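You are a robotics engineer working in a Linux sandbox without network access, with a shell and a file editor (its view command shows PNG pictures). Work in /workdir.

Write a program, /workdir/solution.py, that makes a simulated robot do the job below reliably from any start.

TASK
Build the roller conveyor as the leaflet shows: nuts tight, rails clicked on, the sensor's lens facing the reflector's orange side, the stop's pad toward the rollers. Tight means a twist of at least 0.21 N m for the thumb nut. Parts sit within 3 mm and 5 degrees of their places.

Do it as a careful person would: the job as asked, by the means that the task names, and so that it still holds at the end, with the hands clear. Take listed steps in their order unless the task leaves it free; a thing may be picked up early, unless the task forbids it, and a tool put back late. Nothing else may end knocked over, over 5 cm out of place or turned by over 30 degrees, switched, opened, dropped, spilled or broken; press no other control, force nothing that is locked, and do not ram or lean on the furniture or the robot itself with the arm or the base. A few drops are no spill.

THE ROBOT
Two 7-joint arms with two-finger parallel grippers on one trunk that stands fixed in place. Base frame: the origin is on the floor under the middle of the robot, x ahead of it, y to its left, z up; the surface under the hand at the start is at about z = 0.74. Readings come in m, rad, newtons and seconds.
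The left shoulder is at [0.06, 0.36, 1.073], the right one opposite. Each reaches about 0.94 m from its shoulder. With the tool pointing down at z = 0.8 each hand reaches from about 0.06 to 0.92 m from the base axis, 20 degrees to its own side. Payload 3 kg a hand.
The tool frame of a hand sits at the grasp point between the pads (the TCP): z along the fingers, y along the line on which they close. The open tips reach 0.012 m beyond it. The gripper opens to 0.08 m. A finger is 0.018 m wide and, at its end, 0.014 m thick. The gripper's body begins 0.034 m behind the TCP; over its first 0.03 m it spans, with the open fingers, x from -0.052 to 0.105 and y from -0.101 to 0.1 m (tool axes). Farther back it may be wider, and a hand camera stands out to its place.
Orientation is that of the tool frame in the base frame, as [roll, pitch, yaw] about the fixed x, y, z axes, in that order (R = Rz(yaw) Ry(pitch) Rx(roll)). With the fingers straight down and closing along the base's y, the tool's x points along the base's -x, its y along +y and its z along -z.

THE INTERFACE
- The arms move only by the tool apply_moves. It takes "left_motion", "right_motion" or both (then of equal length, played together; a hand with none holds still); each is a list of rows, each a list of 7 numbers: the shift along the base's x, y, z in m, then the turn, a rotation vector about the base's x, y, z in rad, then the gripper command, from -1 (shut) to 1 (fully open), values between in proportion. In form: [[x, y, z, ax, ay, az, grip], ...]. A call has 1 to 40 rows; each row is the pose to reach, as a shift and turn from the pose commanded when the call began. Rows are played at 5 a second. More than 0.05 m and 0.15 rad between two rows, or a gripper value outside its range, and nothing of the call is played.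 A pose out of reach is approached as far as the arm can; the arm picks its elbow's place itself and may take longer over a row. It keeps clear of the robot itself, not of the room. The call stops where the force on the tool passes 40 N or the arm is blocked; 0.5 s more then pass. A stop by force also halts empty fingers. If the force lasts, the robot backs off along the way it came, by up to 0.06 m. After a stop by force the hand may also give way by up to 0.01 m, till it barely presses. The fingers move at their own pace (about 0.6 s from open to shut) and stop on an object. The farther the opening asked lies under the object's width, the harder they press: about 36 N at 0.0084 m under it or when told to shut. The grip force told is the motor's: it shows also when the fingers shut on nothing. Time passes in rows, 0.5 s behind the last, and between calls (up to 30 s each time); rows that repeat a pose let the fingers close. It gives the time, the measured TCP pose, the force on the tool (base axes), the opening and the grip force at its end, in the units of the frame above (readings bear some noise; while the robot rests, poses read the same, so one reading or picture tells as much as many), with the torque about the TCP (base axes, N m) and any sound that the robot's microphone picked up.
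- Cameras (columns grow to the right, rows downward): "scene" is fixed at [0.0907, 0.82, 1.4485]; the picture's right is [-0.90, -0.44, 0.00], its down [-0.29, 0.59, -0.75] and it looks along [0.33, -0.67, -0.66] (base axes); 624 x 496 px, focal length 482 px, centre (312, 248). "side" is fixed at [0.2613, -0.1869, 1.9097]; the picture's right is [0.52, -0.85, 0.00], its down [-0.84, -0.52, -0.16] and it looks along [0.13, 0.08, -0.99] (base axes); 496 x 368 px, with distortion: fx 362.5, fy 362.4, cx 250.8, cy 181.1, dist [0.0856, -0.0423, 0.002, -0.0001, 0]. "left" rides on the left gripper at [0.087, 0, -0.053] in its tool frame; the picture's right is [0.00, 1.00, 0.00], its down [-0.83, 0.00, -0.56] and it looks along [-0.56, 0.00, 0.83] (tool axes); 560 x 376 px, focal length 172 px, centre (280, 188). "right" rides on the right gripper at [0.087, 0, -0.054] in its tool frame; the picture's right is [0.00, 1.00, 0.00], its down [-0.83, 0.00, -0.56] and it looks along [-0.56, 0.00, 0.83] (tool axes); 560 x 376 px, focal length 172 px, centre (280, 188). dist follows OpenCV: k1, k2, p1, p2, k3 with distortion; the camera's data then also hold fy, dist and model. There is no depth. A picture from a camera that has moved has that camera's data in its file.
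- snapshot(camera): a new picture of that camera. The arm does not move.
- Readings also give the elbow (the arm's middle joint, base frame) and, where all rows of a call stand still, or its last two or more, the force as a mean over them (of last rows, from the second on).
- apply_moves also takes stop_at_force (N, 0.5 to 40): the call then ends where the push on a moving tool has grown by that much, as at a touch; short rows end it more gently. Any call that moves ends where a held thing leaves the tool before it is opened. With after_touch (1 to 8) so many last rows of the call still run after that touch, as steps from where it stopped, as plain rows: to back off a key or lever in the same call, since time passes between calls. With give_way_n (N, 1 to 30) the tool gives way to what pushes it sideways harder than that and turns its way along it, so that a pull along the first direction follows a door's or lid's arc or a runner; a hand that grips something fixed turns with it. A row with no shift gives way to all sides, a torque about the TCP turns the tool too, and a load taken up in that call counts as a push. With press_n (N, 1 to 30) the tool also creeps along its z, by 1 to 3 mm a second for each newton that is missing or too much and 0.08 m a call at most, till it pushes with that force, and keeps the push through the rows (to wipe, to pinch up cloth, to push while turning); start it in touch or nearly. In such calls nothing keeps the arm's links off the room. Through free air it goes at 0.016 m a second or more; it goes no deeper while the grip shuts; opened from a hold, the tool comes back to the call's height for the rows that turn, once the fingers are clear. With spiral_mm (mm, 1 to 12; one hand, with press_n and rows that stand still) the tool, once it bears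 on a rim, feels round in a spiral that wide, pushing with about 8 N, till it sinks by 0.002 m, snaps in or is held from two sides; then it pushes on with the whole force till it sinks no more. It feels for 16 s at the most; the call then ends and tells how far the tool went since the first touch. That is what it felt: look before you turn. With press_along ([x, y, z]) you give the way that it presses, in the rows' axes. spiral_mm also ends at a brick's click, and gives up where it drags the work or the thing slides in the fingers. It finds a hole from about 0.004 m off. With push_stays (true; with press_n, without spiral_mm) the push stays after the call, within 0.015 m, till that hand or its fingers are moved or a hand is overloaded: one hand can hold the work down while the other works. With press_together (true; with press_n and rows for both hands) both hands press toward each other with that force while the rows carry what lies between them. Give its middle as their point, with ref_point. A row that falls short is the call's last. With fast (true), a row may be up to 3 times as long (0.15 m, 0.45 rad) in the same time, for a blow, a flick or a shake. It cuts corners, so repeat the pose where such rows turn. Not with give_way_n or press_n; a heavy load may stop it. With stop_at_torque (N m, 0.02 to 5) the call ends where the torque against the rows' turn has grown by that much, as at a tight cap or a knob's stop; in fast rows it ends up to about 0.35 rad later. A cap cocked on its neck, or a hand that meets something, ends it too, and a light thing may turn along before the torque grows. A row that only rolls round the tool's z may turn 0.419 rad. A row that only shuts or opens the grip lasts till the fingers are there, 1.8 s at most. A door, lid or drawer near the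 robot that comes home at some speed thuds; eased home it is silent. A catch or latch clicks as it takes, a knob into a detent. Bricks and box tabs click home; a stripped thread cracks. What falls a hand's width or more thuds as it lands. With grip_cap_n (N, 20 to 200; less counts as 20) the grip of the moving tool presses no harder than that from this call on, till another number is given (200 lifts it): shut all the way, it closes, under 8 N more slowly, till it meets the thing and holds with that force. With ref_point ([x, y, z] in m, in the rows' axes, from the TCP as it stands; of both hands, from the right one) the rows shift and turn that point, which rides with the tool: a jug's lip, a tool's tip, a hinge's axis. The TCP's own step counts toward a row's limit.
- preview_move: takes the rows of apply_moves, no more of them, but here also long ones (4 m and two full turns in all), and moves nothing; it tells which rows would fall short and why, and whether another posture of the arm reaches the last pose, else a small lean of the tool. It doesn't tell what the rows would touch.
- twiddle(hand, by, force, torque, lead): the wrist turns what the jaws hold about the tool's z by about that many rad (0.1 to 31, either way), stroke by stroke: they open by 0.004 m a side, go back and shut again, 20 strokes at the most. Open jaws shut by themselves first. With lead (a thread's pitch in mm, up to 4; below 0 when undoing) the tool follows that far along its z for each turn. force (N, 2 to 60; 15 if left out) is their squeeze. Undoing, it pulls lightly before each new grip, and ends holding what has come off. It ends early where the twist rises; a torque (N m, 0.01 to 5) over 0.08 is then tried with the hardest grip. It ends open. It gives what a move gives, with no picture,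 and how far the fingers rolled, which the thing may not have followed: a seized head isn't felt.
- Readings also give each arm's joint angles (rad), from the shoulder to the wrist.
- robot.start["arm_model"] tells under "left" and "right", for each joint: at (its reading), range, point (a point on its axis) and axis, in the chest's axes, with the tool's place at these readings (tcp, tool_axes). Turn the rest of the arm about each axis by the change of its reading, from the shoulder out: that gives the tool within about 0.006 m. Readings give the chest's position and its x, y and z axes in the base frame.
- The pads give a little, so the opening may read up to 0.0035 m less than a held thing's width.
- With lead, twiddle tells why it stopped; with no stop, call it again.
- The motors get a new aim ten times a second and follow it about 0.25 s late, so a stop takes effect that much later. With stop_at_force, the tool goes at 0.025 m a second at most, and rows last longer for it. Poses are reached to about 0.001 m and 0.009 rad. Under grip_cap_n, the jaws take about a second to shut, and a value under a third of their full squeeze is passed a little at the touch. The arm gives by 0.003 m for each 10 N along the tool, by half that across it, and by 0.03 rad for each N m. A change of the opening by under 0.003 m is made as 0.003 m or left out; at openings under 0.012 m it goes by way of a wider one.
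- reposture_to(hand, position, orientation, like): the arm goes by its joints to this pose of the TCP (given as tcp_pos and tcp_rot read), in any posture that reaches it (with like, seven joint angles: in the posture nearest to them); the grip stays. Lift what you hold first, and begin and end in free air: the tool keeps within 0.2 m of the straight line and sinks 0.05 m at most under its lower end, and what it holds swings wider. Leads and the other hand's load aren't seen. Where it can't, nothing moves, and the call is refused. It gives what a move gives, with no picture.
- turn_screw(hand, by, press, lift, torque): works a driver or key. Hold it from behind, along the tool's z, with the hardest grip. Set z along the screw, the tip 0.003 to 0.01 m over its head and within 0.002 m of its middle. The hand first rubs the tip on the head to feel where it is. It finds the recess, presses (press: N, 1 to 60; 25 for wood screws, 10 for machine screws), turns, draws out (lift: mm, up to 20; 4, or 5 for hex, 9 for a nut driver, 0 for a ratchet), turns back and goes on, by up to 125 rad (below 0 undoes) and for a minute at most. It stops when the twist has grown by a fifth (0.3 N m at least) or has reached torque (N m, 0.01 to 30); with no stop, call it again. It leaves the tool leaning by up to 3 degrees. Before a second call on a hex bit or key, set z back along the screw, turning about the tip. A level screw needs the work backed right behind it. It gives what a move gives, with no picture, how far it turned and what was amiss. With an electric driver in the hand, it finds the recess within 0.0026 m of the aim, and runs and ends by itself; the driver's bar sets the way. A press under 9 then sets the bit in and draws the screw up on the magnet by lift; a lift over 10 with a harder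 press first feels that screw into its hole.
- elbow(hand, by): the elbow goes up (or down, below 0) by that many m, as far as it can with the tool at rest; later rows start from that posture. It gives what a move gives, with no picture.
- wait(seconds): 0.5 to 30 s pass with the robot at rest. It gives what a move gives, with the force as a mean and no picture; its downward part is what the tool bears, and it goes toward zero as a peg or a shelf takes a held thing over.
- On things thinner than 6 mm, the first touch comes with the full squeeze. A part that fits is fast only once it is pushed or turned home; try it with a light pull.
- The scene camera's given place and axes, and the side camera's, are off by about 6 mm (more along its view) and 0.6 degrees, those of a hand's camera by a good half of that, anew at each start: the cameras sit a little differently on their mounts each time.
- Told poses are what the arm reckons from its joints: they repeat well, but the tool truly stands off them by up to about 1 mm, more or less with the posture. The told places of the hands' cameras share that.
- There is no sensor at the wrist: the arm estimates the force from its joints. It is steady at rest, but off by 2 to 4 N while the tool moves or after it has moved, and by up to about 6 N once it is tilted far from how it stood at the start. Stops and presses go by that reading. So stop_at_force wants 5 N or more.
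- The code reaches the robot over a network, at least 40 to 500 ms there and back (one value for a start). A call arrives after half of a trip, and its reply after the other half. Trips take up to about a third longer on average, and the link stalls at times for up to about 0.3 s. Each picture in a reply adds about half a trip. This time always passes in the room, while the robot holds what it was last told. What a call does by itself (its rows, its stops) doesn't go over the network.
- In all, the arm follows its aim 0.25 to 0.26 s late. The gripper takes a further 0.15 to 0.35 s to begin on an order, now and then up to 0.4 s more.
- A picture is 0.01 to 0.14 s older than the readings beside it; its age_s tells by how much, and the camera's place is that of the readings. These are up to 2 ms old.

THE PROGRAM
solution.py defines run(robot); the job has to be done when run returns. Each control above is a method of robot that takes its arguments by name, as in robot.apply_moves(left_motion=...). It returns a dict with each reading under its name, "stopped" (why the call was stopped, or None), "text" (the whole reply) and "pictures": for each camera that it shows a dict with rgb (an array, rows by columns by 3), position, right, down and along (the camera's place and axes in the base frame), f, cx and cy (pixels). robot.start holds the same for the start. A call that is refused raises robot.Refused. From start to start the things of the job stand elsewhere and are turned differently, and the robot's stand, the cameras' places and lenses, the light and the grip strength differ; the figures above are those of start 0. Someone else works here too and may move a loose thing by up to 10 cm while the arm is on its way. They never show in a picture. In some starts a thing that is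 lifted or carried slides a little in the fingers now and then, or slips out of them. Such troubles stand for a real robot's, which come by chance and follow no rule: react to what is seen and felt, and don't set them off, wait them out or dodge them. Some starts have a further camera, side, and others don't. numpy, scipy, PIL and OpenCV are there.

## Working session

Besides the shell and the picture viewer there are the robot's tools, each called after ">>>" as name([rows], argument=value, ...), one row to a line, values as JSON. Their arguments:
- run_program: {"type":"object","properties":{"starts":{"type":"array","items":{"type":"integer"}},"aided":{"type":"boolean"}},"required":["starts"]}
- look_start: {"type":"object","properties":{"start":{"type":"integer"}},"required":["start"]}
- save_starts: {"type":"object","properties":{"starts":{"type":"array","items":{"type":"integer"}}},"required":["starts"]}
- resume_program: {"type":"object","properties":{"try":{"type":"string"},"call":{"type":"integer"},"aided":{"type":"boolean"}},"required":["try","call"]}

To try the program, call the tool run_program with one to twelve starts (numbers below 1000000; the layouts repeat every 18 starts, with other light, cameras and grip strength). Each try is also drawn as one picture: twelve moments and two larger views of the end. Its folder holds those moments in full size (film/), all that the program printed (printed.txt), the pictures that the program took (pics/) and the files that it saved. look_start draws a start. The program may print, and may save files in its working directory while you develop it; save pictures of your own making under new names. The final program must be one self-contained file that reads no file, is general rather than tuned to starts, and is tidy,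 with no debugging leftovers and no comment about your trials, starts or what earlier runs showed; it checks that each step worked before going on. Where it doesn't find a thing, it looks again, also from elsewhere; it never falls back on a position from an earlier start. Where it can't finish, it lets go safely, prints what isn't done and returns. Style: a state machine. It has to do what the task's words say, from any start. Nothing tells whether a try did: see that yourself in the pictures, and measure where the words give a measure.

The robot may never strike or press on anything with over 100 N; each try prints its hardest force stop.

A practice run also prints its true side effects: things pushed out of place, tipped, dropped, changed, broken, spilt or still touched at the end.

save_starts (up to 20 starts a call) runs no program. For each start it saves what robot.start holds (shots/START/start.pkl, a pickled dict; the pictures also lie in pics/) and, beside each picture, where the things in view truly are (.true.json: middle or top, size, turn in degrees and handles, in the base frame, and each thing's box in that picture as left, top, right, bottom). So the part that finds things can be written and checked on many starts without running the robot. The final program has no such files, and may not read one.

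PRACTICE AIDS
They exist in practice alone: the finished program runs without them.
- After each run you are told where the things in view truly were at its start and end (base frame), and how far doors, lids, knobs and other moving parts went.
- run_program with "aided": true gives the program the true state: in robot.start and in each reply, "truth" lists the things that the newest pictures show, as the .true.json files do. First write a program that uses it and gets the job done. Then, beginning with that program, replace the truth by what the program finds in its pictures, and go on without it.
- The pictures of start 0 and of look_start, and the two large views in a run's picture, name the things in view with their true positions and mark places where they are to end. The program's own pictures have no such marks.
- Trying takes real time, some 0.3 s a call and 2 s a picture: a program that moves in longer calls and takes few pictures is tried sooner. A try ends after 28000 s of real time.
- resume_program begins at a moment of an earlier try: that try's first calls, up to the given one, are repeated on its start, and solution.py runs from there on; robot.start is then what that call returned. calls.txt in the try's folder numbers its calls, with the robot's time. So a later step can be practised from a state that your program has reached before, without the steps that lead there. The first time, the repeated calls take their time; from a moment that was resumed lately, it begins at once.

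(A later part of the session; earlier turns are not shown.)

```bash
cd /workdir && cat src/90_machine.py
```

```text
# ---------------------------------------------------------------- the state machine

# Where the left hand's camera looks from (place, yaw, pitch); the right one's are mirrored.
PLATE_LOOKS = (((-20, 30, 227), 0, 20), ((-20, 80, 177), -90, 0), ((30, 40, 177), -160, 0), ((-80, -30, 172), 45, 0),
               ((-50, 110, 197), 0, -15), ((-60, 120, 160), -45, 10), ((-70, -60, 200), 20, 0))
TABLE_LOOKS = tuple(((x, y, 237), 0, pitch) for x, pitch, ys in ((50, 20, (120, 295, 470)), (-160, 30, (470, 295, 120)))
                    for y in ys)
CLOSE_LOOKS = ((-50, -75, 175), (-115, 0, 175), (-50, 75, 175))
DRIFT_LEEWAY = (0.7, 0.7, 0.5, 0.1, 0.1, 0.15)
TOUCH, RAIL_PUSH, NUT_TWIST = 11, 32, 0.32
NUT_STROKES, NUT_PINCH = 24, 22.5
MOST_FAILURES = 9


class Builder:
    """Each state is a method that does one step, checks it and returns the next state."""

    def __init__(self, robot):
        readings, self.sounds = dict(robot.start), set()
        self.arms = [Arm(robot, readings, self.sounds, hand) for hand in HANDS]
        self.world = World()
        self.planner = Planner(self.world, self.arms)
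        self.ready, self.false_starts, self.inspections = False, 0, 0
        self.views = []
        self.job = self.step = self.held = self.target = self.sought = None

    def run(self):
        state = self.find_plate
        while state:
            try:
                state = state()
            except StepFailed as failure:
                print(f"{state.__name__}: {failure}")
                state = self.recover if state != self.retire else None
        undone = [job.name for job in self.world.jobs if not job.done]
        print("Not done: " + ", ".join(undone) if undone else "The conveyor is built.")

    # ------------------------------------------------------------ helpers

    def use(self, arm):
        """Gives the bench to this arm; the other one goes to its rest."""
        for other in self.arms:
            if other is not arm and norm(gap_between(other.aim, other.resting_pose)) > 30:
                other.travel(other.resting_pose, self.world.obstacles())
        self.planner.busy = arm
        return arm

    def tour(self, arm, looks):
        for eye, yaw, pitch in looks:
            yield self.use(arm).look_from(np.multiply(eye, (1, arm.side, 1)), yaw * arm.side, pitch,
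                                          self.world.obstacles())

    def look_around(self, place):
        """Close views of a place on the bench, by the arm that gets there more easily."""
        place = place * (1, 1, 0)
        arm = self.use(min(self.arms, key=lambda arm: abs(norm((arm.shoulder - place) * (1, 1.5, 0)) - 400)
                           - 150 * (arm is self.planner.busy)))
        return [arm.look_from(place + offset, 0, 5, self.world.obstacles()) for offset in CLOSE_LOOKS]

    def resolve_doubts(self):
        """Looks for each part that is in doubt where it should be, and round about."""
        world, reviewed = self.world, []
        while world.doubts and len(reviewed) < 12:
            part = world.doubts.pop(0)
            if not any(old.kind == part.kind and norm(old.middle - part.middle) < 15 for old in reviewed):
                reviewed.append(part)
                world.review(part, self.look_around(part.middle))
        world.doubts = []

    def may_go_on(self):
        return all(job.failures < MOST_FAILURES for job in self.world.jobs)

    def load(self):
        return [HULLS[self.step.part.kind].moved(self.held)]

    def holds_part(self):
        return self.step.hold.fills(self.step.arm.width)

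    def withdraw(self, arm):
        arm.follow(arm.line(arm.aim, backed_off(arm.aim, HOVER), 14))

    # ------------------------------------------------------------ getting to know the bench

    def find_plate(self):
        bench = locate_plate([arm.look() for arm in self.arms])
        if bench is None:
            for arm in self.arms:
                arm.go(tool_pose(arm.shoulder + (420 + 40 * self.false_starts, -190 * arm.side, -60)))
            raise StepFailed("the plate is not in view")
        for arm in self.arms:
            arm.bench = arm.bench @ bench
        return self.calibrate

    def calibrate(self):
        """Each arm measures the plate's hole grid in its own reckoning, then looks over its half of the table."""
        self.views = []
        for arm in self.arms:
            views = []
            for view in self.tour(arm, PLATE_LOOKS):
                views.append(view)
                if len(views) > 3 and (found := calibrate(views, arm.bench)):
                    break
            else:
                raise StepFailed(f"the {arm.hand} camera does not make out the plate's holes")
            arm.bench, arm.mount = found
            for view in views:
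                view.place(*found)
            self.views += views + list(self.tour(arm, TABLE_LOOKS))
        return self.take_stock

    def take_stock(self):
        world = self.world
        world.leaflet = find_leaflet(self.views) or world.leaflet
        world.find_missing(self.views, TABLE_TOP, LOW_HEIGHTS)
        world.clutter = find_clutter(self.views, world.known().grown(12))
        self.ready = True
        world.doubts.sort(key=lambda part: part.middle[1])
        self.resolve_doubts()
        if any(map(world.missing, STOCK)):
            self.search_table()
        world.clutter = find_clutter(self.views, world.known().grown(12))
        return self.choose

    def search(self):
        self.resolve_doubts()
        return self.search_table if any(map(self.world.missing, STOCK)) else self.choose

    def search_table(self):
        """Goes over the table again, lower and from other places, until nothing is missing."""
        views, chance = [], np.random.default_rng(round(self.arms[0].readings["clock"]))
        for arm in sorted(self.arms, key=lambda arm: arm is not self.planner.busy):
            looks = [(np.add(eye, (*chance.uniform(-40, 40, 2), -40)), yaw, pitch)
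                     for eye, yaw, pitch in PLATE_LOOKS[:1] + TABLE_LOOKS]
            views += self.tour(arm, looks)
            self.world.find_missing(views, TABLE_TOP, ALL_HEIGHTS)
            self.resolve_doubts()
            if not any(map(self.world.missing, STOCK)):
                break
        else:
            self.world.mirages = []
        return self.choose

    def choose(self):
        self.job = next((job for job in self.world.jobs if not job.done), None)
        if not self.may_go_on():
            return self.retire
        if self.world.doubts:
            return self.search
        if self.job is None:
            return self.inspect
        if not self.job.part and all(part.kind != self.job.kind for part in self.world.loose):
            self.job.failures += 2
            return self.search_table
        self.step = self.planner.next_step(self.job)
        self.job.failures += 0.2
        if self.step.arm is not self.planner.busy:
            self.use(self.step.arm)
            if isinstance(self.step, Move) and not self.planner.first_in_reach([self.step]):
                return self.choose
        if isinstance(self.step, Move):
            return self.approach
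        return self.screw if self.job.kind == "nut" else self.press

    # ------------------------------------------------------------ moving one part

    def approach(self):
        """Looks at the part from aside and from just above the grasp."""
        arm, part, obstacles = self.step.arm, self.step.part, self.world.obstacles()
        hover = backed_off(self.step.pick, HOVER)
        yaw = yaw_of(hover @ DOWN)
        eyes = apply(flat(*part.middle[:2], part.boxes.highest(), yaw), [(-110, -50, 125), (-110, 50, 125)])
        views = [arm.look_from(min(eyes, key=lambda eye: abs(norm(eye - arm.shoulder) - 500)), yaw / DEG, 5, obstacles)]
        arm.opening = self.step.opening
        arm.travel(hover, obstacles)
        seen = self.world.sighting(part, views + [arm.look()], 0.5)
        faint = 0.85 * PLAUSIBLE if part.kind == "steel roller" else max(PLAUSIBLE, 0.8 * part.merit)
        if seen.merit < faint and (part.kind == "frame" or not seen.convincing):
            self.sought = part
            self.world.mirages.append(part)
            raise StepFailed(f"the {part.kind} is not where it was")
        moved = norm(seen.boxes.corners() - part.boxes.corners()).max()
        part.pose, part.merit = seen.pose, seen.merit
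        return self.grasp if moved < 7 else self.choose

    def grasp(self):
        move, tool = self.step, self.step.pick
        arm, part = move.arm, move.part
        self.sought = part
        self.planner.mishaps[part.kind, move.grasp] += 1
        arm.go(backed_off(tool, np.clip(part.boxes.highest() + TIP + 6 - tool[2, 3], 24, HOVER)))
        if arm.feel(tool, TOUCH) > 2.5:
            raise StepFailed(f"the fingers met something at the {part.kind}")
        arm.grip(0)
        if not self.holds_part():
            arm.grip(move.opening)
            self.world.mirages.append(part)
            raise StepFailed(f"the fingers did not close on the {part.kind}")
        self.planner.mishaps[part.kind, move.grasp] -= 1
        self.planner.vacated[part.kind] += [part.middle] * (move.job is None)
        self.world.forget(part)
        # The jaws square the part up between them; along the pads it stays where it was.
        slide = place_of(inv(arm.pose) @ tool) * (1, 0, 1)
        self.held = shift(*slide) @ inv(move.hold.tool)
        return self.carry

    def carry(self):
        arm = self.use(self.step.arm)
        arm.travel(raised(self.step.goal @ inv(self.held), 30), self.world.obstacles(), self.load())
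        return self.align

    def align(self):
        """Sees how the part sits in the fingers and how the hand stands to the plate."""
        arm, kind = self.step.arm, self.step.part.kind
        view = arm.look()
        if not self.holds_part():
            raise StepFailed(f"the {kind} has slipped")
        before = self.load()[0].corners()
        if not self.step.hold.rough:
            self.held = examine_held(kind, self.held, view)
        slid = norm(self.load()[0].corners() - before).max()
        hiding = Boxes.join([self.world.known()[1:], self.load()[0].moved(view.tool)])
        plate = fit([PLATE], np.eye(4), [view], hiding, DRIFT_LEEWAY, (1.5, 1)) if self.step.snug else np.eye(4)
        self.target = plate @ self.step.goal @ inv(self.held)
        return self.carry if slid > 8 else self.hand_over if self.step.aloft else self.set_down

    def hand_over(self):
        """The other hand takes the part crosswise, and so turns it by a quarter."""
        giver, obstacles = self.step.arm, self.world.obstacles()
        part = Part(self.step.part.kind, giver.pose @ self.held)
        move = self.planner.take_over(part, giver, self.job)
        if move is None:
            raise StepFailed(f"no way found to take over the {part.kind}")
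        taker = move.arm
        taker.opening = move.opening + 10
        taker.travel(backed_off(move.pick, 150), obstacles)
        taker.go(backed_off(move.pick, 30))
        if taker.feel(move.pick, TOUCH) < 4:
            taker.grip(0)
        if not move.hold.fills(taker.width):
            taker.grip(move.opening + 10)
            taker.go(backed_off(move.pick, 150))
            raise StepFailed(f"the other hand did not get the {part.kind}")
        self.step, self.held = move, inv(move.hold.tool)
        giver.grip(giver.width + 24)
        giver.go(backed_off(giver.aim, 150))
        return self.carry

    def set_down(self):
        """Lowers the part until it rests; if it is held up on a rim, feels round for the way in."""
        arm, kind, snug = self.step.arm, self.step.part.kind, self.step.snug
        hanging = snug and kind in ROLLERS
        slack = 2.5 if hanging else 3.7
        arm.go(raised(self.target, 20))
        for beyond in (0,) if hanging else (4, 8, 12):
            short = arm.feel(raised(self.target, -beyond), TOUCH, 3) - beyond
            if short + beyond > 1.2:
                break
        if snug and slack < short < 19 and self.holds_part():
            arm.feel_round()
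        if not self.holds_part():
            raise StepFailed(f"the {kind} has slipped")
        miss = place_of(arm.pose) - place_of(self.target)
        if snug and (miss[2] > slack or norm(miss[:2]) > 6):
            raise StepFailed(f"the {kind} does not go into its place")
        if hanging and miss[2] < -2:
            arm.go(raised(arm.aim, -miss[2]))
        return self.release

    def release(self):
        move = self.step
        move.arm.grip(move.release)
        self.held, self.sought = None, Part(move.part.kind, move.goal)
        if move.job:
            move.job.fast = False
            self.sought.pose = raised(move.job.seat, move.job.drop * (move.job.kind == "nut"))
        self.withdraw(move.arm)
        return self.check

    def check(self):
        move = self.step
        seen = self.world.sighting(self.sought, [move.arm.look()], 0.4)
        if seen.convincing and (move.job is None or move.job.takes(seen)):
            self.world.add(seen)
        else:
            self.world.doubts.append(self.sought)
        self.sought, self.world.daring = None, 0
        return self.choose

    # ------------------------------------------------------------ making parts fast

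    def stroke(self, count):
        """Turns the nut on with light pinches that slip once it is down."""
        arm, tool = self.step.arm, self.step.tool
        sweep = [swivelled(tool, angle) for angle in np.linspace(STROKE, -STROKE, 5)]
        poses = sweep + sweep[-1:] + sweep[::-1] + sweep[:1]
        openings = [NUT_PINCH] * 6 + [STROKE_OPENING] * 6
        for _ in range(0, count, 3):
            if arm.play(poses * 3, openings * 3, fast=True):
                arm.grip(STROKE_OPENING)
                break

    def screw(self):
        arm, tool, job = self.step.arm, self.step.tool, self.step.job
        arm.opening = STROKE_OPENING
        arm.travel(raised(swivelled(tool, STROKE), HOVER), self.world.obstacles())
        self.sought = job.part
        if arm.feel(swivelled(tool, STROKE), TOUCH) > 2.5:
            raise StepFailed("the fingers met something at the nut")
        self.stroke(round(NUT_STROKES * np.clip((job.part.pose[2, 3] - NUT_TIGHT + 1) / job.drop, 0, 1)))
        tight = 0
        for _ in range(10):
            arm.go(swivelled(tool, 20 * DEG))
            reply = arm.call("twiddle", hand=arm.hand, by=0.7, lead=1, force=60, torque=NUT_TWIST)
            arm.told_aim = arm.told_pose
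            tight = tight + 1 if "torque asked" in str(reply["stopped"]) else 0
            if tight == 2:
                job.fast, job.part.pose, self.sought = True, job.seat, None
                self.withdraw(arm)
                return self.choose
            if not tight:
                arm.go(swivelled(tool, STROKE))
                self.stroke(3)
        raise StepFailed(f"the {job.name} does not come tight")

    def press(self):
        arm, tool, job = self.step.arm, self.step.tool, self.step.job
        arm.opening = 0
        arm.travel(raised(tool, 25), self.world.obstacles())
        arm.go(raised(tool, 4))
        arm.feel(raised(tool, -18), RAIL_PUSH, 1.2)
        self.withdraw(arm)
        job.fast = any("snap" in sound or "click" in sound for sound in self.sounds)
        self.sounds.clear()
        if not job.fast:
            self.sought = job.part
            raise StepFailed(f"the {job.name} did not click")
        return self.choose

    # ------------------------------------------------------------ the end, and mishaps

    def inspect(self):
        """Looks over the rails, which lock the rest in, and the posts; one that is out of place is fitted again."""
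        self.inspections += 1
        views = [view for y in (-110, 110) for view in self.look_around(np.array([0, y, 0]))]
        for job in self.world.jobs:
            if job.kind in ("rail", *POSTS) and self.inspections < 3:
                seen = self.world.sighting(job.part, views, 0.4)
                if seen.merit < PLAUSIBLE or not job.takes(seen):
                    self.world.doubts.append(job.part)
        self.resolve_doubts()
        return self.retire if all(job.done for job in self.world.jobs) else self.choose

    def recover(self):
        if not self.ready:
            self.false_starts += 1
            for arm in self.arms:
                arm.bench = shift(z=SURFACE - TABLE)
            return self.find_plate if self.false_starts < 4 else None
        (self.job or self.world.jobs[-1]).failures += 1
        if self.held is not None and self.holds_part():
            from_ground = self.step.part.pose[2, 3] < ALOFT
            return self.put_back if from_ground and (self.step.job or self.step.aloft) else self.put_down
        if self.held is not None:
            self.sought, self.held = Part(self.step.part.kind, self.step.arm.pose @ self.held), None
        return self.back_away if self.sought and self.may_go_on() else self.choose

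    def put_back(self):
        """Takes a part that cannot be fitted back to where it lay."""
        move = self.step
        self.planner.mishaps[move.part.kind, move.grasp] += 1
        self.step = move._replace(goal=move.part.pose @ move.spin, release=move.opening, job=None)
        self.world.doubts += [Part(move.job.kind, move.job.seat)] if move.job else []
        return self.carry

    def put_down(self):
        """Lowers the held part onto whatever is under it."""
        arm, held, self.held = self.step.arm, self.held, None
        self.sought = Part(self.step.part.kind, arm.aim @ held)
        arm.feel(raised(arm.aim, TABLE - self.sought.boxes.lowest()), TOUCH)
        self.sought.pose = arm.pose @ held
        return self.back_away

    def back_away(self):
        arm = self.planner.busy
        if arm.opening < arm.width - 1:
            arm.grip(min(arm.width + 8, FULL_OPENING))
        arm.feel(backed_off(arm.aim, 25), 2 * TOUCH)
        self.world.doubts.append(self.sought)
        self.sought = None
        return self.search

    def retire(self):
        self.use(None)


def run(robot):
    Builder(robot).run()
```

```bash
cd /workdir && cat src/80_plan.py
```

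```text
# ---------------------------------------------------------------- choosing how to take a part and where to put it

HOVER = 40.0
STROKE, STROKE_OPENING = 47 * DEG, 35
DETOUR = 3.5
ALOFT = 140.0
# How far the jaws may be off square on a part in a tight spot: about the tool's x and z, in degrees.
SKEWS = ({kind: [(0, yaw) for yaw in (-55, -40, -20, 20, 40, 55)] for kind in ROLLERS}
         | {kind: [(0, yaw) for yaw in (-62, -45, -23, 23, 45, 62, 90)] + [*itertools.product((-22, 22), (-40, 0, 40))]
            for kind in (*POSTS, "nut")} | {"rail": [(-20, 0), (20, 0), (0, -30), (0, 30)], "frame": []})

Fastening = collections.namedtuple("Fastening", "cost arm tool job")


class Grasp(collections.namedtuple("Grasp", "tool width cost rough", defaults=[False])):
    """The tool's pose on a part. A rough grasp holds it in no exact pose, just to get it out of a tight spot."""

    def fills(self, width):
        """Whether fingers that have closed to this width hold the part."""
        return (8 if self.rough else self.width - 3.5) < width < self.width + 2.5


class Move(collections.namedtuple("Move", "cost arm part grasp spin opening goal release job")):
    """One arm takes a part, turned by spin, with the grasp of that number to a goal; job is None for a move aside."""

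    @property
    def hold(self):
        return grasps_of(self.part.kind)[self.grasp]

    @property
    def pick(self):
        return self.part.pose @ self.spin @ self.hold.tool

    @property
    def snug(self):
        """Whether the part has to go into or onto something that fits it closely."""
        return self.job is not None or in_holder(self.goal)

    @property
    def aloft(self):
        """Whether the part is held out for the other hand."""
        return self.goal[2, 3] == ALOFT


def in_holder(pose):
    return (*pose[:2, 3],) in HOLDER_SOCKETS


def grasps_at(anchor, yaw, width, pitches, stand_offs, cost=0.0, frame=np.eye(4)):
    """Grasps from above that close across the anchor; stand_offs: the cost of each distance of the TCP from it."""
    return [Grasp(frame @ tool_pose(anchor, yaw + flip, pitch * DEG) @ shift(z=-stand_off), width, cost + extra)
            for flip in (0, np.pi) for pitch in {*pitches, *np.negative(pitches)}
            for stand_off, extra in stand_offs.items()]


def skewed(kind, grasps, skews):
    """Rough grasps that stand off square to the given ones, as wide as what then lies between the fingers."""
    corners = HULLS[kind].corners().reshape(-1, 3)
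    points = np.mgrid[tuple(map(slice, corners.min(0) + 0.5, corners.max(0), (2, 2, 2)))].reshape(3, -1).T
    points, found = points[HULLS[kind].hold(points)], []
    for grasp, (roll, yaw) in itertools.product(grasps, skews):
        tool = grasp.tool @ turn(yaw * DEG * EZ) @ turn(roll * DEG * EX)
        x, y, z = apply(inv(tool), points).T
        width = 2 + 2 * abs(y[(abs(x) < 11) & (z < TIP + 2)]).max(initial=0)
        found += [Grasp(tool, width, grasp.cost + 2 + np.hypot(roll, yaw) * DEG, True)] * bool(10 < width < 76)
    return found


@functools.cache
def grasps_of(kind):
    if kind == "frame":
        stand_offs, flange_up = {-12: 0, -2: 0.4, 7: 1.4}, shift(z=FLANGE / 2) @ QUARTER_TURNS[1]
        sets = [grasps_at((x, 0, 44), 0, 4, (0, 10, 20), stand_offs, abs(x) / 25) for x in (-35, 0, 35)]
        sets += [grasps_at((x, 0, 49), 0, FLANGE, (0, 10, 20), stand_offs, 1.5, flange_up) for x in (-45, 45)]
    elif kind == "rail":
        sets = [grasps_at((x, 0, 0), 0, width, (0, 10, 20), {5.5: 0, 8: 0.5, 12: 1.2, 16: 2.5}, abs(x) / 35, side_up)
                for side_up, width in zip(QUARTER_TURNS, (12, 19, 12, 19)) for x in range(-90, 91, 30)]
    elif kind == "nut":
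        sets = [grasps_at((0, 0, 3), 0, 27, (0, 8, 16, 26), {5: 0, 9: 0.6, 12.5: 2}),
                grasps_at((0, 0, 3), 0, 27, range(36, 121, 12), {4: 0, 8: 0.6}),
                grasps_at((0, 0, -2), 0, 27, (128, 134, 140, 152, 166, 180), {4: 0, 8.5: 0.6})]
    elif kind in ROLLERS:
        sets = [grasps_at((x, 0, 0), 0, 20, (0, 14, 28, 40), {5: 0, 7: 0.4, 10: 1.1, 12.5: 2.5}, abs(x) / 25)
                for x in (-27, -14, 0, 14, 27)]
        sets.append(grasps_at((0, 0, 0), np.pi / 2, 76, (0,), {17.6: 2.5}))
    else:
        head = boxes_of(SOLIDS[kind][:1] + SOLIDS[kind][2:]).corners().reshape(-1, 3)
        middle, size = (head.min(0) + head.max(0)) / 2, np.ptp(head, axis=0)
        pitches = range(0, 151, 15)
        sets = [grasps_at(middle * (0, 1, 1), 0, size[1], pitches, {2: 0, 9: 0.3, 13: 0.8, 19: 2}),
                grasps_at(middle * (0, 1, 1) + 8 * EZ, 0, size[1], (45, 60, 75, 90), {2: 0.5, 7: 0.8}),
                grasps_at(middle, np.pi / 2, size[0], pitches, {2: 0, 9: 0.3, 17: 1, 23: 2}, 0.7)]
    pad, handle = Block(2, 2, (0, 7 if kind in POSTS else 9.5)).boxes, HULLS[kind][:1 if kind in POSTS else None]
    grasps = [grasp for grasp in sum(sets, []) if handle.clearance(pad.moved(grasp.tool)) < 0]
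    stem = [grasp for z in (18, 35) for yaw in (0, np.pi / 2) if kind in POSTS
            for grasp in grasps_at((0, 0, z), yaw, 12, (60, 75, 90, 105), {3: 0, 8: 0.5})]
    grasps += skewed(kind, stem, [(0, 0)]) + skewed(kind, grasps + stem, SKEWS[kind])
    return [grasp for grasp in grasps if HAND.moved(grasp.tool).clearance(HULLS[kind]) > 4]


@functools.cache
def spins_of(kind):
    """Turns that leave a part looking the same."""
    if kind in ROLLERS:
        return [turn(angle * DEG * EX) for angle in (0, -10, 10, -20, 20, -30, 30, -42, 42)]
    return [turn(angle * DEG * EZ) for angle in range(0, 180, 15)] if kind == "nut" else [np.eye(4)]


def resting_attitudes(part):
    """The ways in which a part may be put on the table; a post that has fallen is not stood on its stem again."""
    if part.tumbled and part.kind == "nut":
        tilt = tilt_of(part.pose) / DEG
        return [turn(angle * DEG * EY) for angle in (0, 18, 53, 90, 106, 180) if tilt - 80 < angle < 1.45 * tilt]
    if part.tumbled and part.kind in (*POSTS, "rail"):
        return TUMBLES.get(part.kind, POST_ATTITUDES[2:])
    return [np.eye(4)]


def backed_off(tool, by):
    """The tool drawn away from a grasp: as straight up as its pads allow."""
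    return shift(*by * unit(EZ - tool[2, 1] * tool[:3, 1])) @ tool


def leaning(tool):
    """The cost of how far the tool leans."""
    lean = math.degrees(math.acos(max(-1, min(1, -tool[2, 2]))))
    return (lean / 28) ** 2 if lean < 62 else np.inf


def room_for(arm, tool, width, obstacles, margins):
    """The cost of the arm's strain and of how near the hand comes to things, and the best opening among the margins."""
    poses, best = (tool, backed_off(tool, 20)), (np.inf, None)
    strain = max(arm.strain(tool), arm.strain(backed_off(tool, HOVER)))
    body = Boxes.join(map(arm.boxes, poses)).clearance(obstacles, 12) if np.isfinite(strain) else 0
    for margin, extra in margins.items() if body > 3 else ():
        opening, cost = int(min(FULL_OPENING, max(12, width + margin))), strain + extra + (12 - body) ** 2 / 35
        if cost < best[0] and (gap := Boxes.join(map(fingers(opening).moved, poses)).clearance(obstacles, 4)) > 0.5:
            best = min(best, (cost + (4 - gap) ** 2 / 5, opening))
    return best


def near(boxes, place, reach=330):
    return boxes[(abs(boxes.middles - place) < boxes.spans + reach).all(1)]


def lifts_freely(part, obstacles):
    """Whether the part can rise without taking anything along; it may slide up a wall, but not up a post."""
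    tops = obstacles.middles[:, 2] + obstacles.spans[:, 2]
    beside, tall = obstacles[tops > part.body.lowest()], obstacles[tops > WALL_HEIGHT + 2]
    least = min(0, part.boxes.clearance(beside)) - 0.7
    rising = [part.boxes.moved(shift(z=z)) for z in range(8, 90, 10)]
    return Boxes.join(rising).clearance(beside, 3) > least and Boxes.join(rising[2:]).clearance(tall, 3) > 1.5


def suits_hand_over(move, giver):
    """At a hand-over each hand comes from its own side, and they stand back to back, the cameras out of the way."""
    if giver is None:
        tool = move.hold.tool
        return not move.aloft or (move.goal @ tool)[1, 2] * move.arm.side < -0.7 and inv(tool)[0, 3] < -25
    beside = inv(giver.pose) @ move.pick
    return move.arm is not giver and move.pick[1, 2] * move.arm.side < 0 and beside[0, 0] < -0.99 and beside[0, 3] < -70


class Planner:
    def __init__(self, world, arms):
        self.world, self.arms = world, arms
        self.busy = None
        self.mishaps, self.vacated = collections.Counter(), collections.defaultdict(list)

    def effort(self, arm, tool):
        """A small cost for the time that it takes to get there."""
        return 0.5 * (arm is not self.busy) + 0.05 * abs(arm.twist(tool) - arm.twist(arm.aim))

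    @functools.lru_cache(maxsize=4)
    def picks(self, part, obstacles, rough):
        """The ways to take the part, easiest first: (cost, arm, grasp, spin, a function that tells the room for it)."""
        def room(arm, tool, width):
            return functools.cache(lambda: room_for(arm, tool, width, here, {14: 0, 9: 0.4, 5: 1.3}))

        here, picks = near(obstacles, part.middle), []
        arms = [arm for arm in self.arms if norm((arm.shoulder - part.middle)[:2]) < 930 and lifts_freely(part, here)]
        for arm, (number, grasp) in itertools.product(arms, enumerate(grasps_of(part.kind))):
            cost = grasp.cost + self.mishaps[part.kind, number] + self.mishaps[part, arm, number]
            for spin in spins_of(part.kind)[::3 if grasp.rough else 1] if rough or not grasp.rough else ():
                tool = part.pose @ spin @ grasp.tool
                picks.append((cost + leaning(tool), arm, number, spin, room(arm, tool, grasp.width)))
        return sorted(picks, key=lambda pick: pick[0])

    def moves(self, part, goal, obstacles, job=None, slack=0.0, rough=False):
        """The best ways to take the part to the goal in one go, cheapest first."""
        there, grasps = near(obstacles, place_of(goal)), grasps_of(part.kind)
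        flips = (0, np.pi) if part.kind in LYING else (0,)
        goals = [goal @ turn(flip * EZ) @ spin for flip in flips for spin in spins_of(part.kind)]

        @functools.cache
        def placings(arm, number):
            found = []
            for cost, k in sorted((leaning(pose @ grasps[number].tool), k) for k, pose in enumerate(goals)):
                if cost < min([total + 0.2 for total, _, _ in found], default=np.inf):
                    tight, release = room_for(arm, goals[k] @ grasps[number].tool, grasps[number].width, there,
                                              {12: 0, 8: 0.05, 4: 0.1})
                    found += [(cost + tight, goals[k], release)] * bool(release)
            if not found:
                hopeless.add((arm, number))
            return found

        moves, hopeless, bound = [], set(), 20.0
        for cost, arm, number, spin, room in self.picks(part, obstacles, rough):
            if cost > bound:
                break
            tight, opening = (np.inf, None) if (arm, number) in hopeless else room()
            for more, pose, release in placings(arm, number) if cost + tight < bound else ():
                pick, put = part.pose @ spin @ grasps[number].tool, pose @ grasps[number].tool
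                more += tight + self.effort(arm, pick) + 0.05 * abs(arm.twist(pick) - arm.twist(put))
                moves.append(Move(cost + more, arm, part, number, spin, opening, pose, release, job))
                bound = min(bound, cost + more + slack)
        return sorted(moves, key=lambda move: move.cost)

    def first_in_reach(self, moves):
        for move in moves[:4] + moves[4::max(1, len(moves) // 12)]:
            poses = [backed_off(tool, by) for tool in (move.pick, move.goal @ move.hold.tool) for by in (80, 0, 80)]
            if move.arm is not self.busy or move.arm.reaches(poses):
                return move
            for number, grasp in enumerate(grasps_of(move.part.kind)):
                self.mishaps[move.part, move.arm, number] += 2 * np.allclose(grasp.tool[:, :3], move.hold.tool[:, :3])
        return None

    def obstacles_at(self, job):
        """What will stand on the bench when the job's turn comes, loose parts left aside."""
        earlier = self.world.jobs[:self.world.jobs.index(job)]
        return Boxes.join([self.world.obstacles(*self.world.loose)]
                          + [Part(other.kind, other.seat).boxes for other in earlier if other.part is None])

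    def later_cost(self, part):
        """What it will cost to fit the part from where it lies, once its turn has come."""
        job = next((job for job in self.world.jobs if job.kind == part.kind and job.part is None), None)
        if job is None:
            return 0.0
        obstacles = self.obstacles_at(job)
        if moves := self.moves(part, raised(job.seat, job.drop), obstacles):
            return moves[0].cost
        if not part.tumbled:
            return 20.0
        tilt = tilt_of(part.pose)
        righted = nudged(part.pose, np.r_[0, 0, 0, min(tilt, 72 * DEG) * unit(np.cross(part.pose[:3, 2], EZ))])
        righted = raised(righted, TABLE - Part(part.kind, righted).boxes.lowest())
        goals = self.holder_poses(part) if part.kind in POSTS else [righted] * (part.kind == "nut")
        return 12 * tilt + min([16] + [move.cost for goal in goals for move in self.moves(part, goal, obstacles)])

    def holder_poses(self, post):
        """Poses for the post in the holder's first free socket."""
        others = Boxes.join(part.boxes for part in self.world.parts if part.kind != post.kind)
        free = (place for place in HOLDER_SOCKETS if Block(30, 30, (0, 90)).boxes.moved(shift(*place)).clearance(others) > 0)
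        return [flat(*place, SHELF, k * np.pi / 2) for place in itertools.islice(free, 1) for k in range(4)]

    def table_poses(self, part):
        """Poses for the part on free places of the table, the handiest first."""
        table = Overhead([], TABLE_TOP, TABLE, 5.0)
        things = Boxes.join([self.world.known(part), self.world.clutter, CONVEYOR.grown(25)])
        room = 5 * ndimage.distance_transform_edt(np.pad(table.outside(things, 300), 1))[1:-1, 1:-1]
        spots = table.grid[::3, ::3].reshape(-1, 3) * (1, 1, 0)
        costs = norm(spots - part.middle) + norm(spots) + 4 * abs(spots[:, 0] - np.clip(spots[:, 0], -140, 120))
        reach = np.min([norm((spots - arm.shoulder)[:, :2]) for arm in self.arms], 0)
        costs += 6 * abs(reach - np.clip(reach, 380, 560 if part.tumbled else 700))
        tall = part.kind not in LYING
        shunned = self.vacated[part.kind] + [place_of(job.seat) for job in self.world.jobs if tall]
        shunned += [other.middle for other in self.world.loose if other is not part and (tall or other.kind not in LYING)]
        costs += 10 * sum(np.maximum(150 - norm((spots - place)[:, :2]), 0) for place in shunned)
        found = []
        for attitude, yaw in itertools.product(resting_attitudes(part), range(4 if tall or part.tumbled else 2)):
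            attitude = turn(yaw * np.pi / 2 * EZ) @ attitude
            corners = HULLS[part.kind].moved(attitude).corners().reshape(-1, 3)
            middle = np.r_[(corners.min(0) + corners.max(0))[:2] / 2, corners[:, 2].min() - TABLE]
            least = ndimage.minimum_filter(room, np.int32(np.ptp(corners[:, :2], axis=0) / 5) + 1)[::3, ::3].ravel()
            totals = np.where(least > 24, costs + 8 * np.maximum((90 if part.tumbled else 45) - least, 0), np.inf)
            for _ in range(2 if part.tumbled else 3):
                best = totals.argmin()
                if np.isfinite(totals[best]):
                    found.append((-totals[best], shift(*spots[best] - middle) @ attitude))
                totals[norm(spots - spots[best]) < 120] = np.inf
        return strongest(found, 32)

    def offering_poses(self):
        """Poses in the air between the arms, in which one hand holds a long part and the other can take it crosswise."""
        x, y, _ = np.mean([arm.shoulder for arm in self.arms], 0)
        return [flat(x + 410, y, ALOFT, yaw) @ turn(np.pi / 4 * EX) @ roll for yaw in (0, np.pi) for roll in QUARTER_TURNS]

    def aside(self, part, obstacles, giver=None):
        """The move to a free place from where the part can be fitted later, or None; giver: an arm that holds it."""
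        options, poses = [], self.table_poses(part)
        if part.tumbled and part.kind in POSTS:
            poses = self.holder_poses(part) + poses
        elif part.tumbled and part.kind in ("rail", "frame") and not giver:
            poses = self.offering_poses() + poses
        for rank, pose in enumerate(poses):
            moves = self.moves(part, pose, obstacles, slack=6 if giver or pose[2, 3] == ALOFT else 0.5,
                               rough=self.world.daring > 0 and not in_holder(pose))
            if moves := [move for move in moves if suits_hand_over(move, giver)]:
                later = self.later_cost(Part(part.kind, pose)) + 0.1 * rank
                options += [(-move.cost - later, move) for move in moves[:3]]
            if any(rank + 4 + 2 * worth >= 0 for worth, _ in options):
                break
        return self.first_in_reach(strongest(options, len(options)))

    def take_over(self, part, giver, job):
        """The move by which the other arm takes a part from the giver and fits it, or else sets it aside; or None."""
        obstacles = self.world.obstacles()
        due = job.kind == part.kind and job.part is None and not any(self.in_the_way(job))
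        moves = self.moves(part, job.seat, obstacles, job, slack=6) if due else []
        return next((move for move in moves if suits_hand_over(move, giver)), None) or self.aside(part, obstacles, giver)

    def fitting(self, job, parts, obstacles_for):
        """The move that fits the handiest of the parts; or None."""
        goal = raised(job.seat, job.drop)
        moves = [move for part in parts for move in self.moves(part, goal, obstacles_for(part), job, slack=1.0)]
        return self.first_in_reach(sorted(moves, key=lambda move: move.cost))

    def fastening(self, job, obstacles):
        """The handiest pose of a hand in the middle of its strokes on a nut, or with its tips on a rail; or None."""
        if job.kind == "nut":
            height, yaws, sweep = 13.5, (0, 180), np.linspace(-STROKE, STROKE, 9)
        else:
            height, yaws, sweep = HULLS["rail"].highest() + TIP, (0, 90, 180, 270), (0,)
        options = []
        for arm, yaw, pitch in itertools.product(self.arms, yaws, (0, -4, 4, -8, 8)):
            tool = tool_pose(place_of(job.seat) + height * EZ, yaw * DEG, pitch * DEG)
            poses = [swivelled(tool, angle) for angle in sweep]
            if Boxes.join(map(arm.boxes, poses)).clearance(obstacles) > 4:
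                cost = max(map(arm.strain, poses)) + abs(pitch) / 3 + self.effort(arm, tool)
                options += [Fastening(cost + self.mishaps[job, arm], arm, tool, job)] * bool(np.isfinite(cost))
        return min(options, key=lambda option: option.cost, default=None)

    def unblocked(self, plan, places, spared=(), fitted=()):
        """What plan(ignored parts) gives, unless loose or these fitted parts hinder: then the move of one of them."""
        best = plan(())
        if best and best.cost < DETOUR or len(spared) > 3:
            return best
        distances = {part: min(norm((part.boxes.middles - place)[:, :2]).min() for place in places)
                     for part in [*self.world.loose, *fitted] if part not in spared}
        neighbours = sorted((part for part in distances if distances[part] < 170),
                            key=lambda part: (part.kind not in POSTS, distances[part]))
        groups = [[part] for part in neighbours] + [neighbours[:count + 1] for count in range(1, len(neighbours))]
        if not neighbours or not (free := plan(neighbours)) or best and free.cost + DETOUR > best.cost:
            return best
        for group in groups:
            free = plan(group)
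            if free and (not best or free.cost + DETOUR * len(group) < best.cost):
                if (move := self.cleared(group[-1], spared)) or len(group) > 1:
                    return move or best
        return best

    def cleared(self, part, spared=()):
        """The move that sets the part aside, or first one that is in its way; or None."""
        fitted = [job.part for job in self.world.jobs if job.part and job.kind in (*ROLLERS, "rail")]
        buried = part.middle[2] < 30 and part.boxes.clearance(CHANNEL) < 0 and all(it.kind != "rail" for it in fitted)
        return self.unblocked(lambda ignored: self.aside(part, self.world.obstacles(part, *ignored)),
                              [part.middle], (*spared, part), fitted if buried else ())

    def in_the_way(self, job):
        """The loose parts that lie where the job's part goes, or that it would shut in."""
        space = CONVEYOR if job.kind == "frame" else Boxes.join([CHANNEL, Part(job.kind, job.seat).boxes])
        for part in self.world.loose:
            gap = part.boxes.clearance(space, 120)
            if gap < 4 or job.kind == "frame" and gap < 120 and not part.tumbled and self.later_cost(part) > 9:
                yield part

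    def steps_with(self, job, parts):
        """Steps that fit one of the parts, an easy one first; then those that set one aside. Some may be None."""
        suited = [part for part in parts if part.kind == job.kind]
        best = self.fitting(job, suited, self.world.obstacles)
        yield best if best and best.cost < DETOUR + 1 else None
        for part in [best.part] if best else suited:
            yield self.unblocked(
                lambda ignored: self.fitting(job, [part], lambda own: self.world.obstacles(own, *ignored)),
                [part.middle, place_of(job.seat)], (part,))
        yield from map(self.cleared, parts)

    def next_step(self, job):
        """The move or the fastening that brings the job forward."""
        world = self.world
        parts = sorted((part for part in world.loose if part.kind == job.kind), key=lambda part: norm(part.middle))
        if job.part:
            step = self.unblocked(lambda ignored: self.fastening(job, world.obstacles(*ignored)), [place_of(job.seat)])
        else:
            choices = itertools.chain(([part] for part in self.in_the_way(job)), [parts])
            step = next((step for choice in choices for step in self.steps_with(job, choice) if step), None)
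        if step is None:
            world.doubts += parts * (0 < world.daring < 3)
            world.daring = min(2 * world.daring + 0.4, 3)
            raise StepFailed(f"no way found for the {job.name}")
        return step
```

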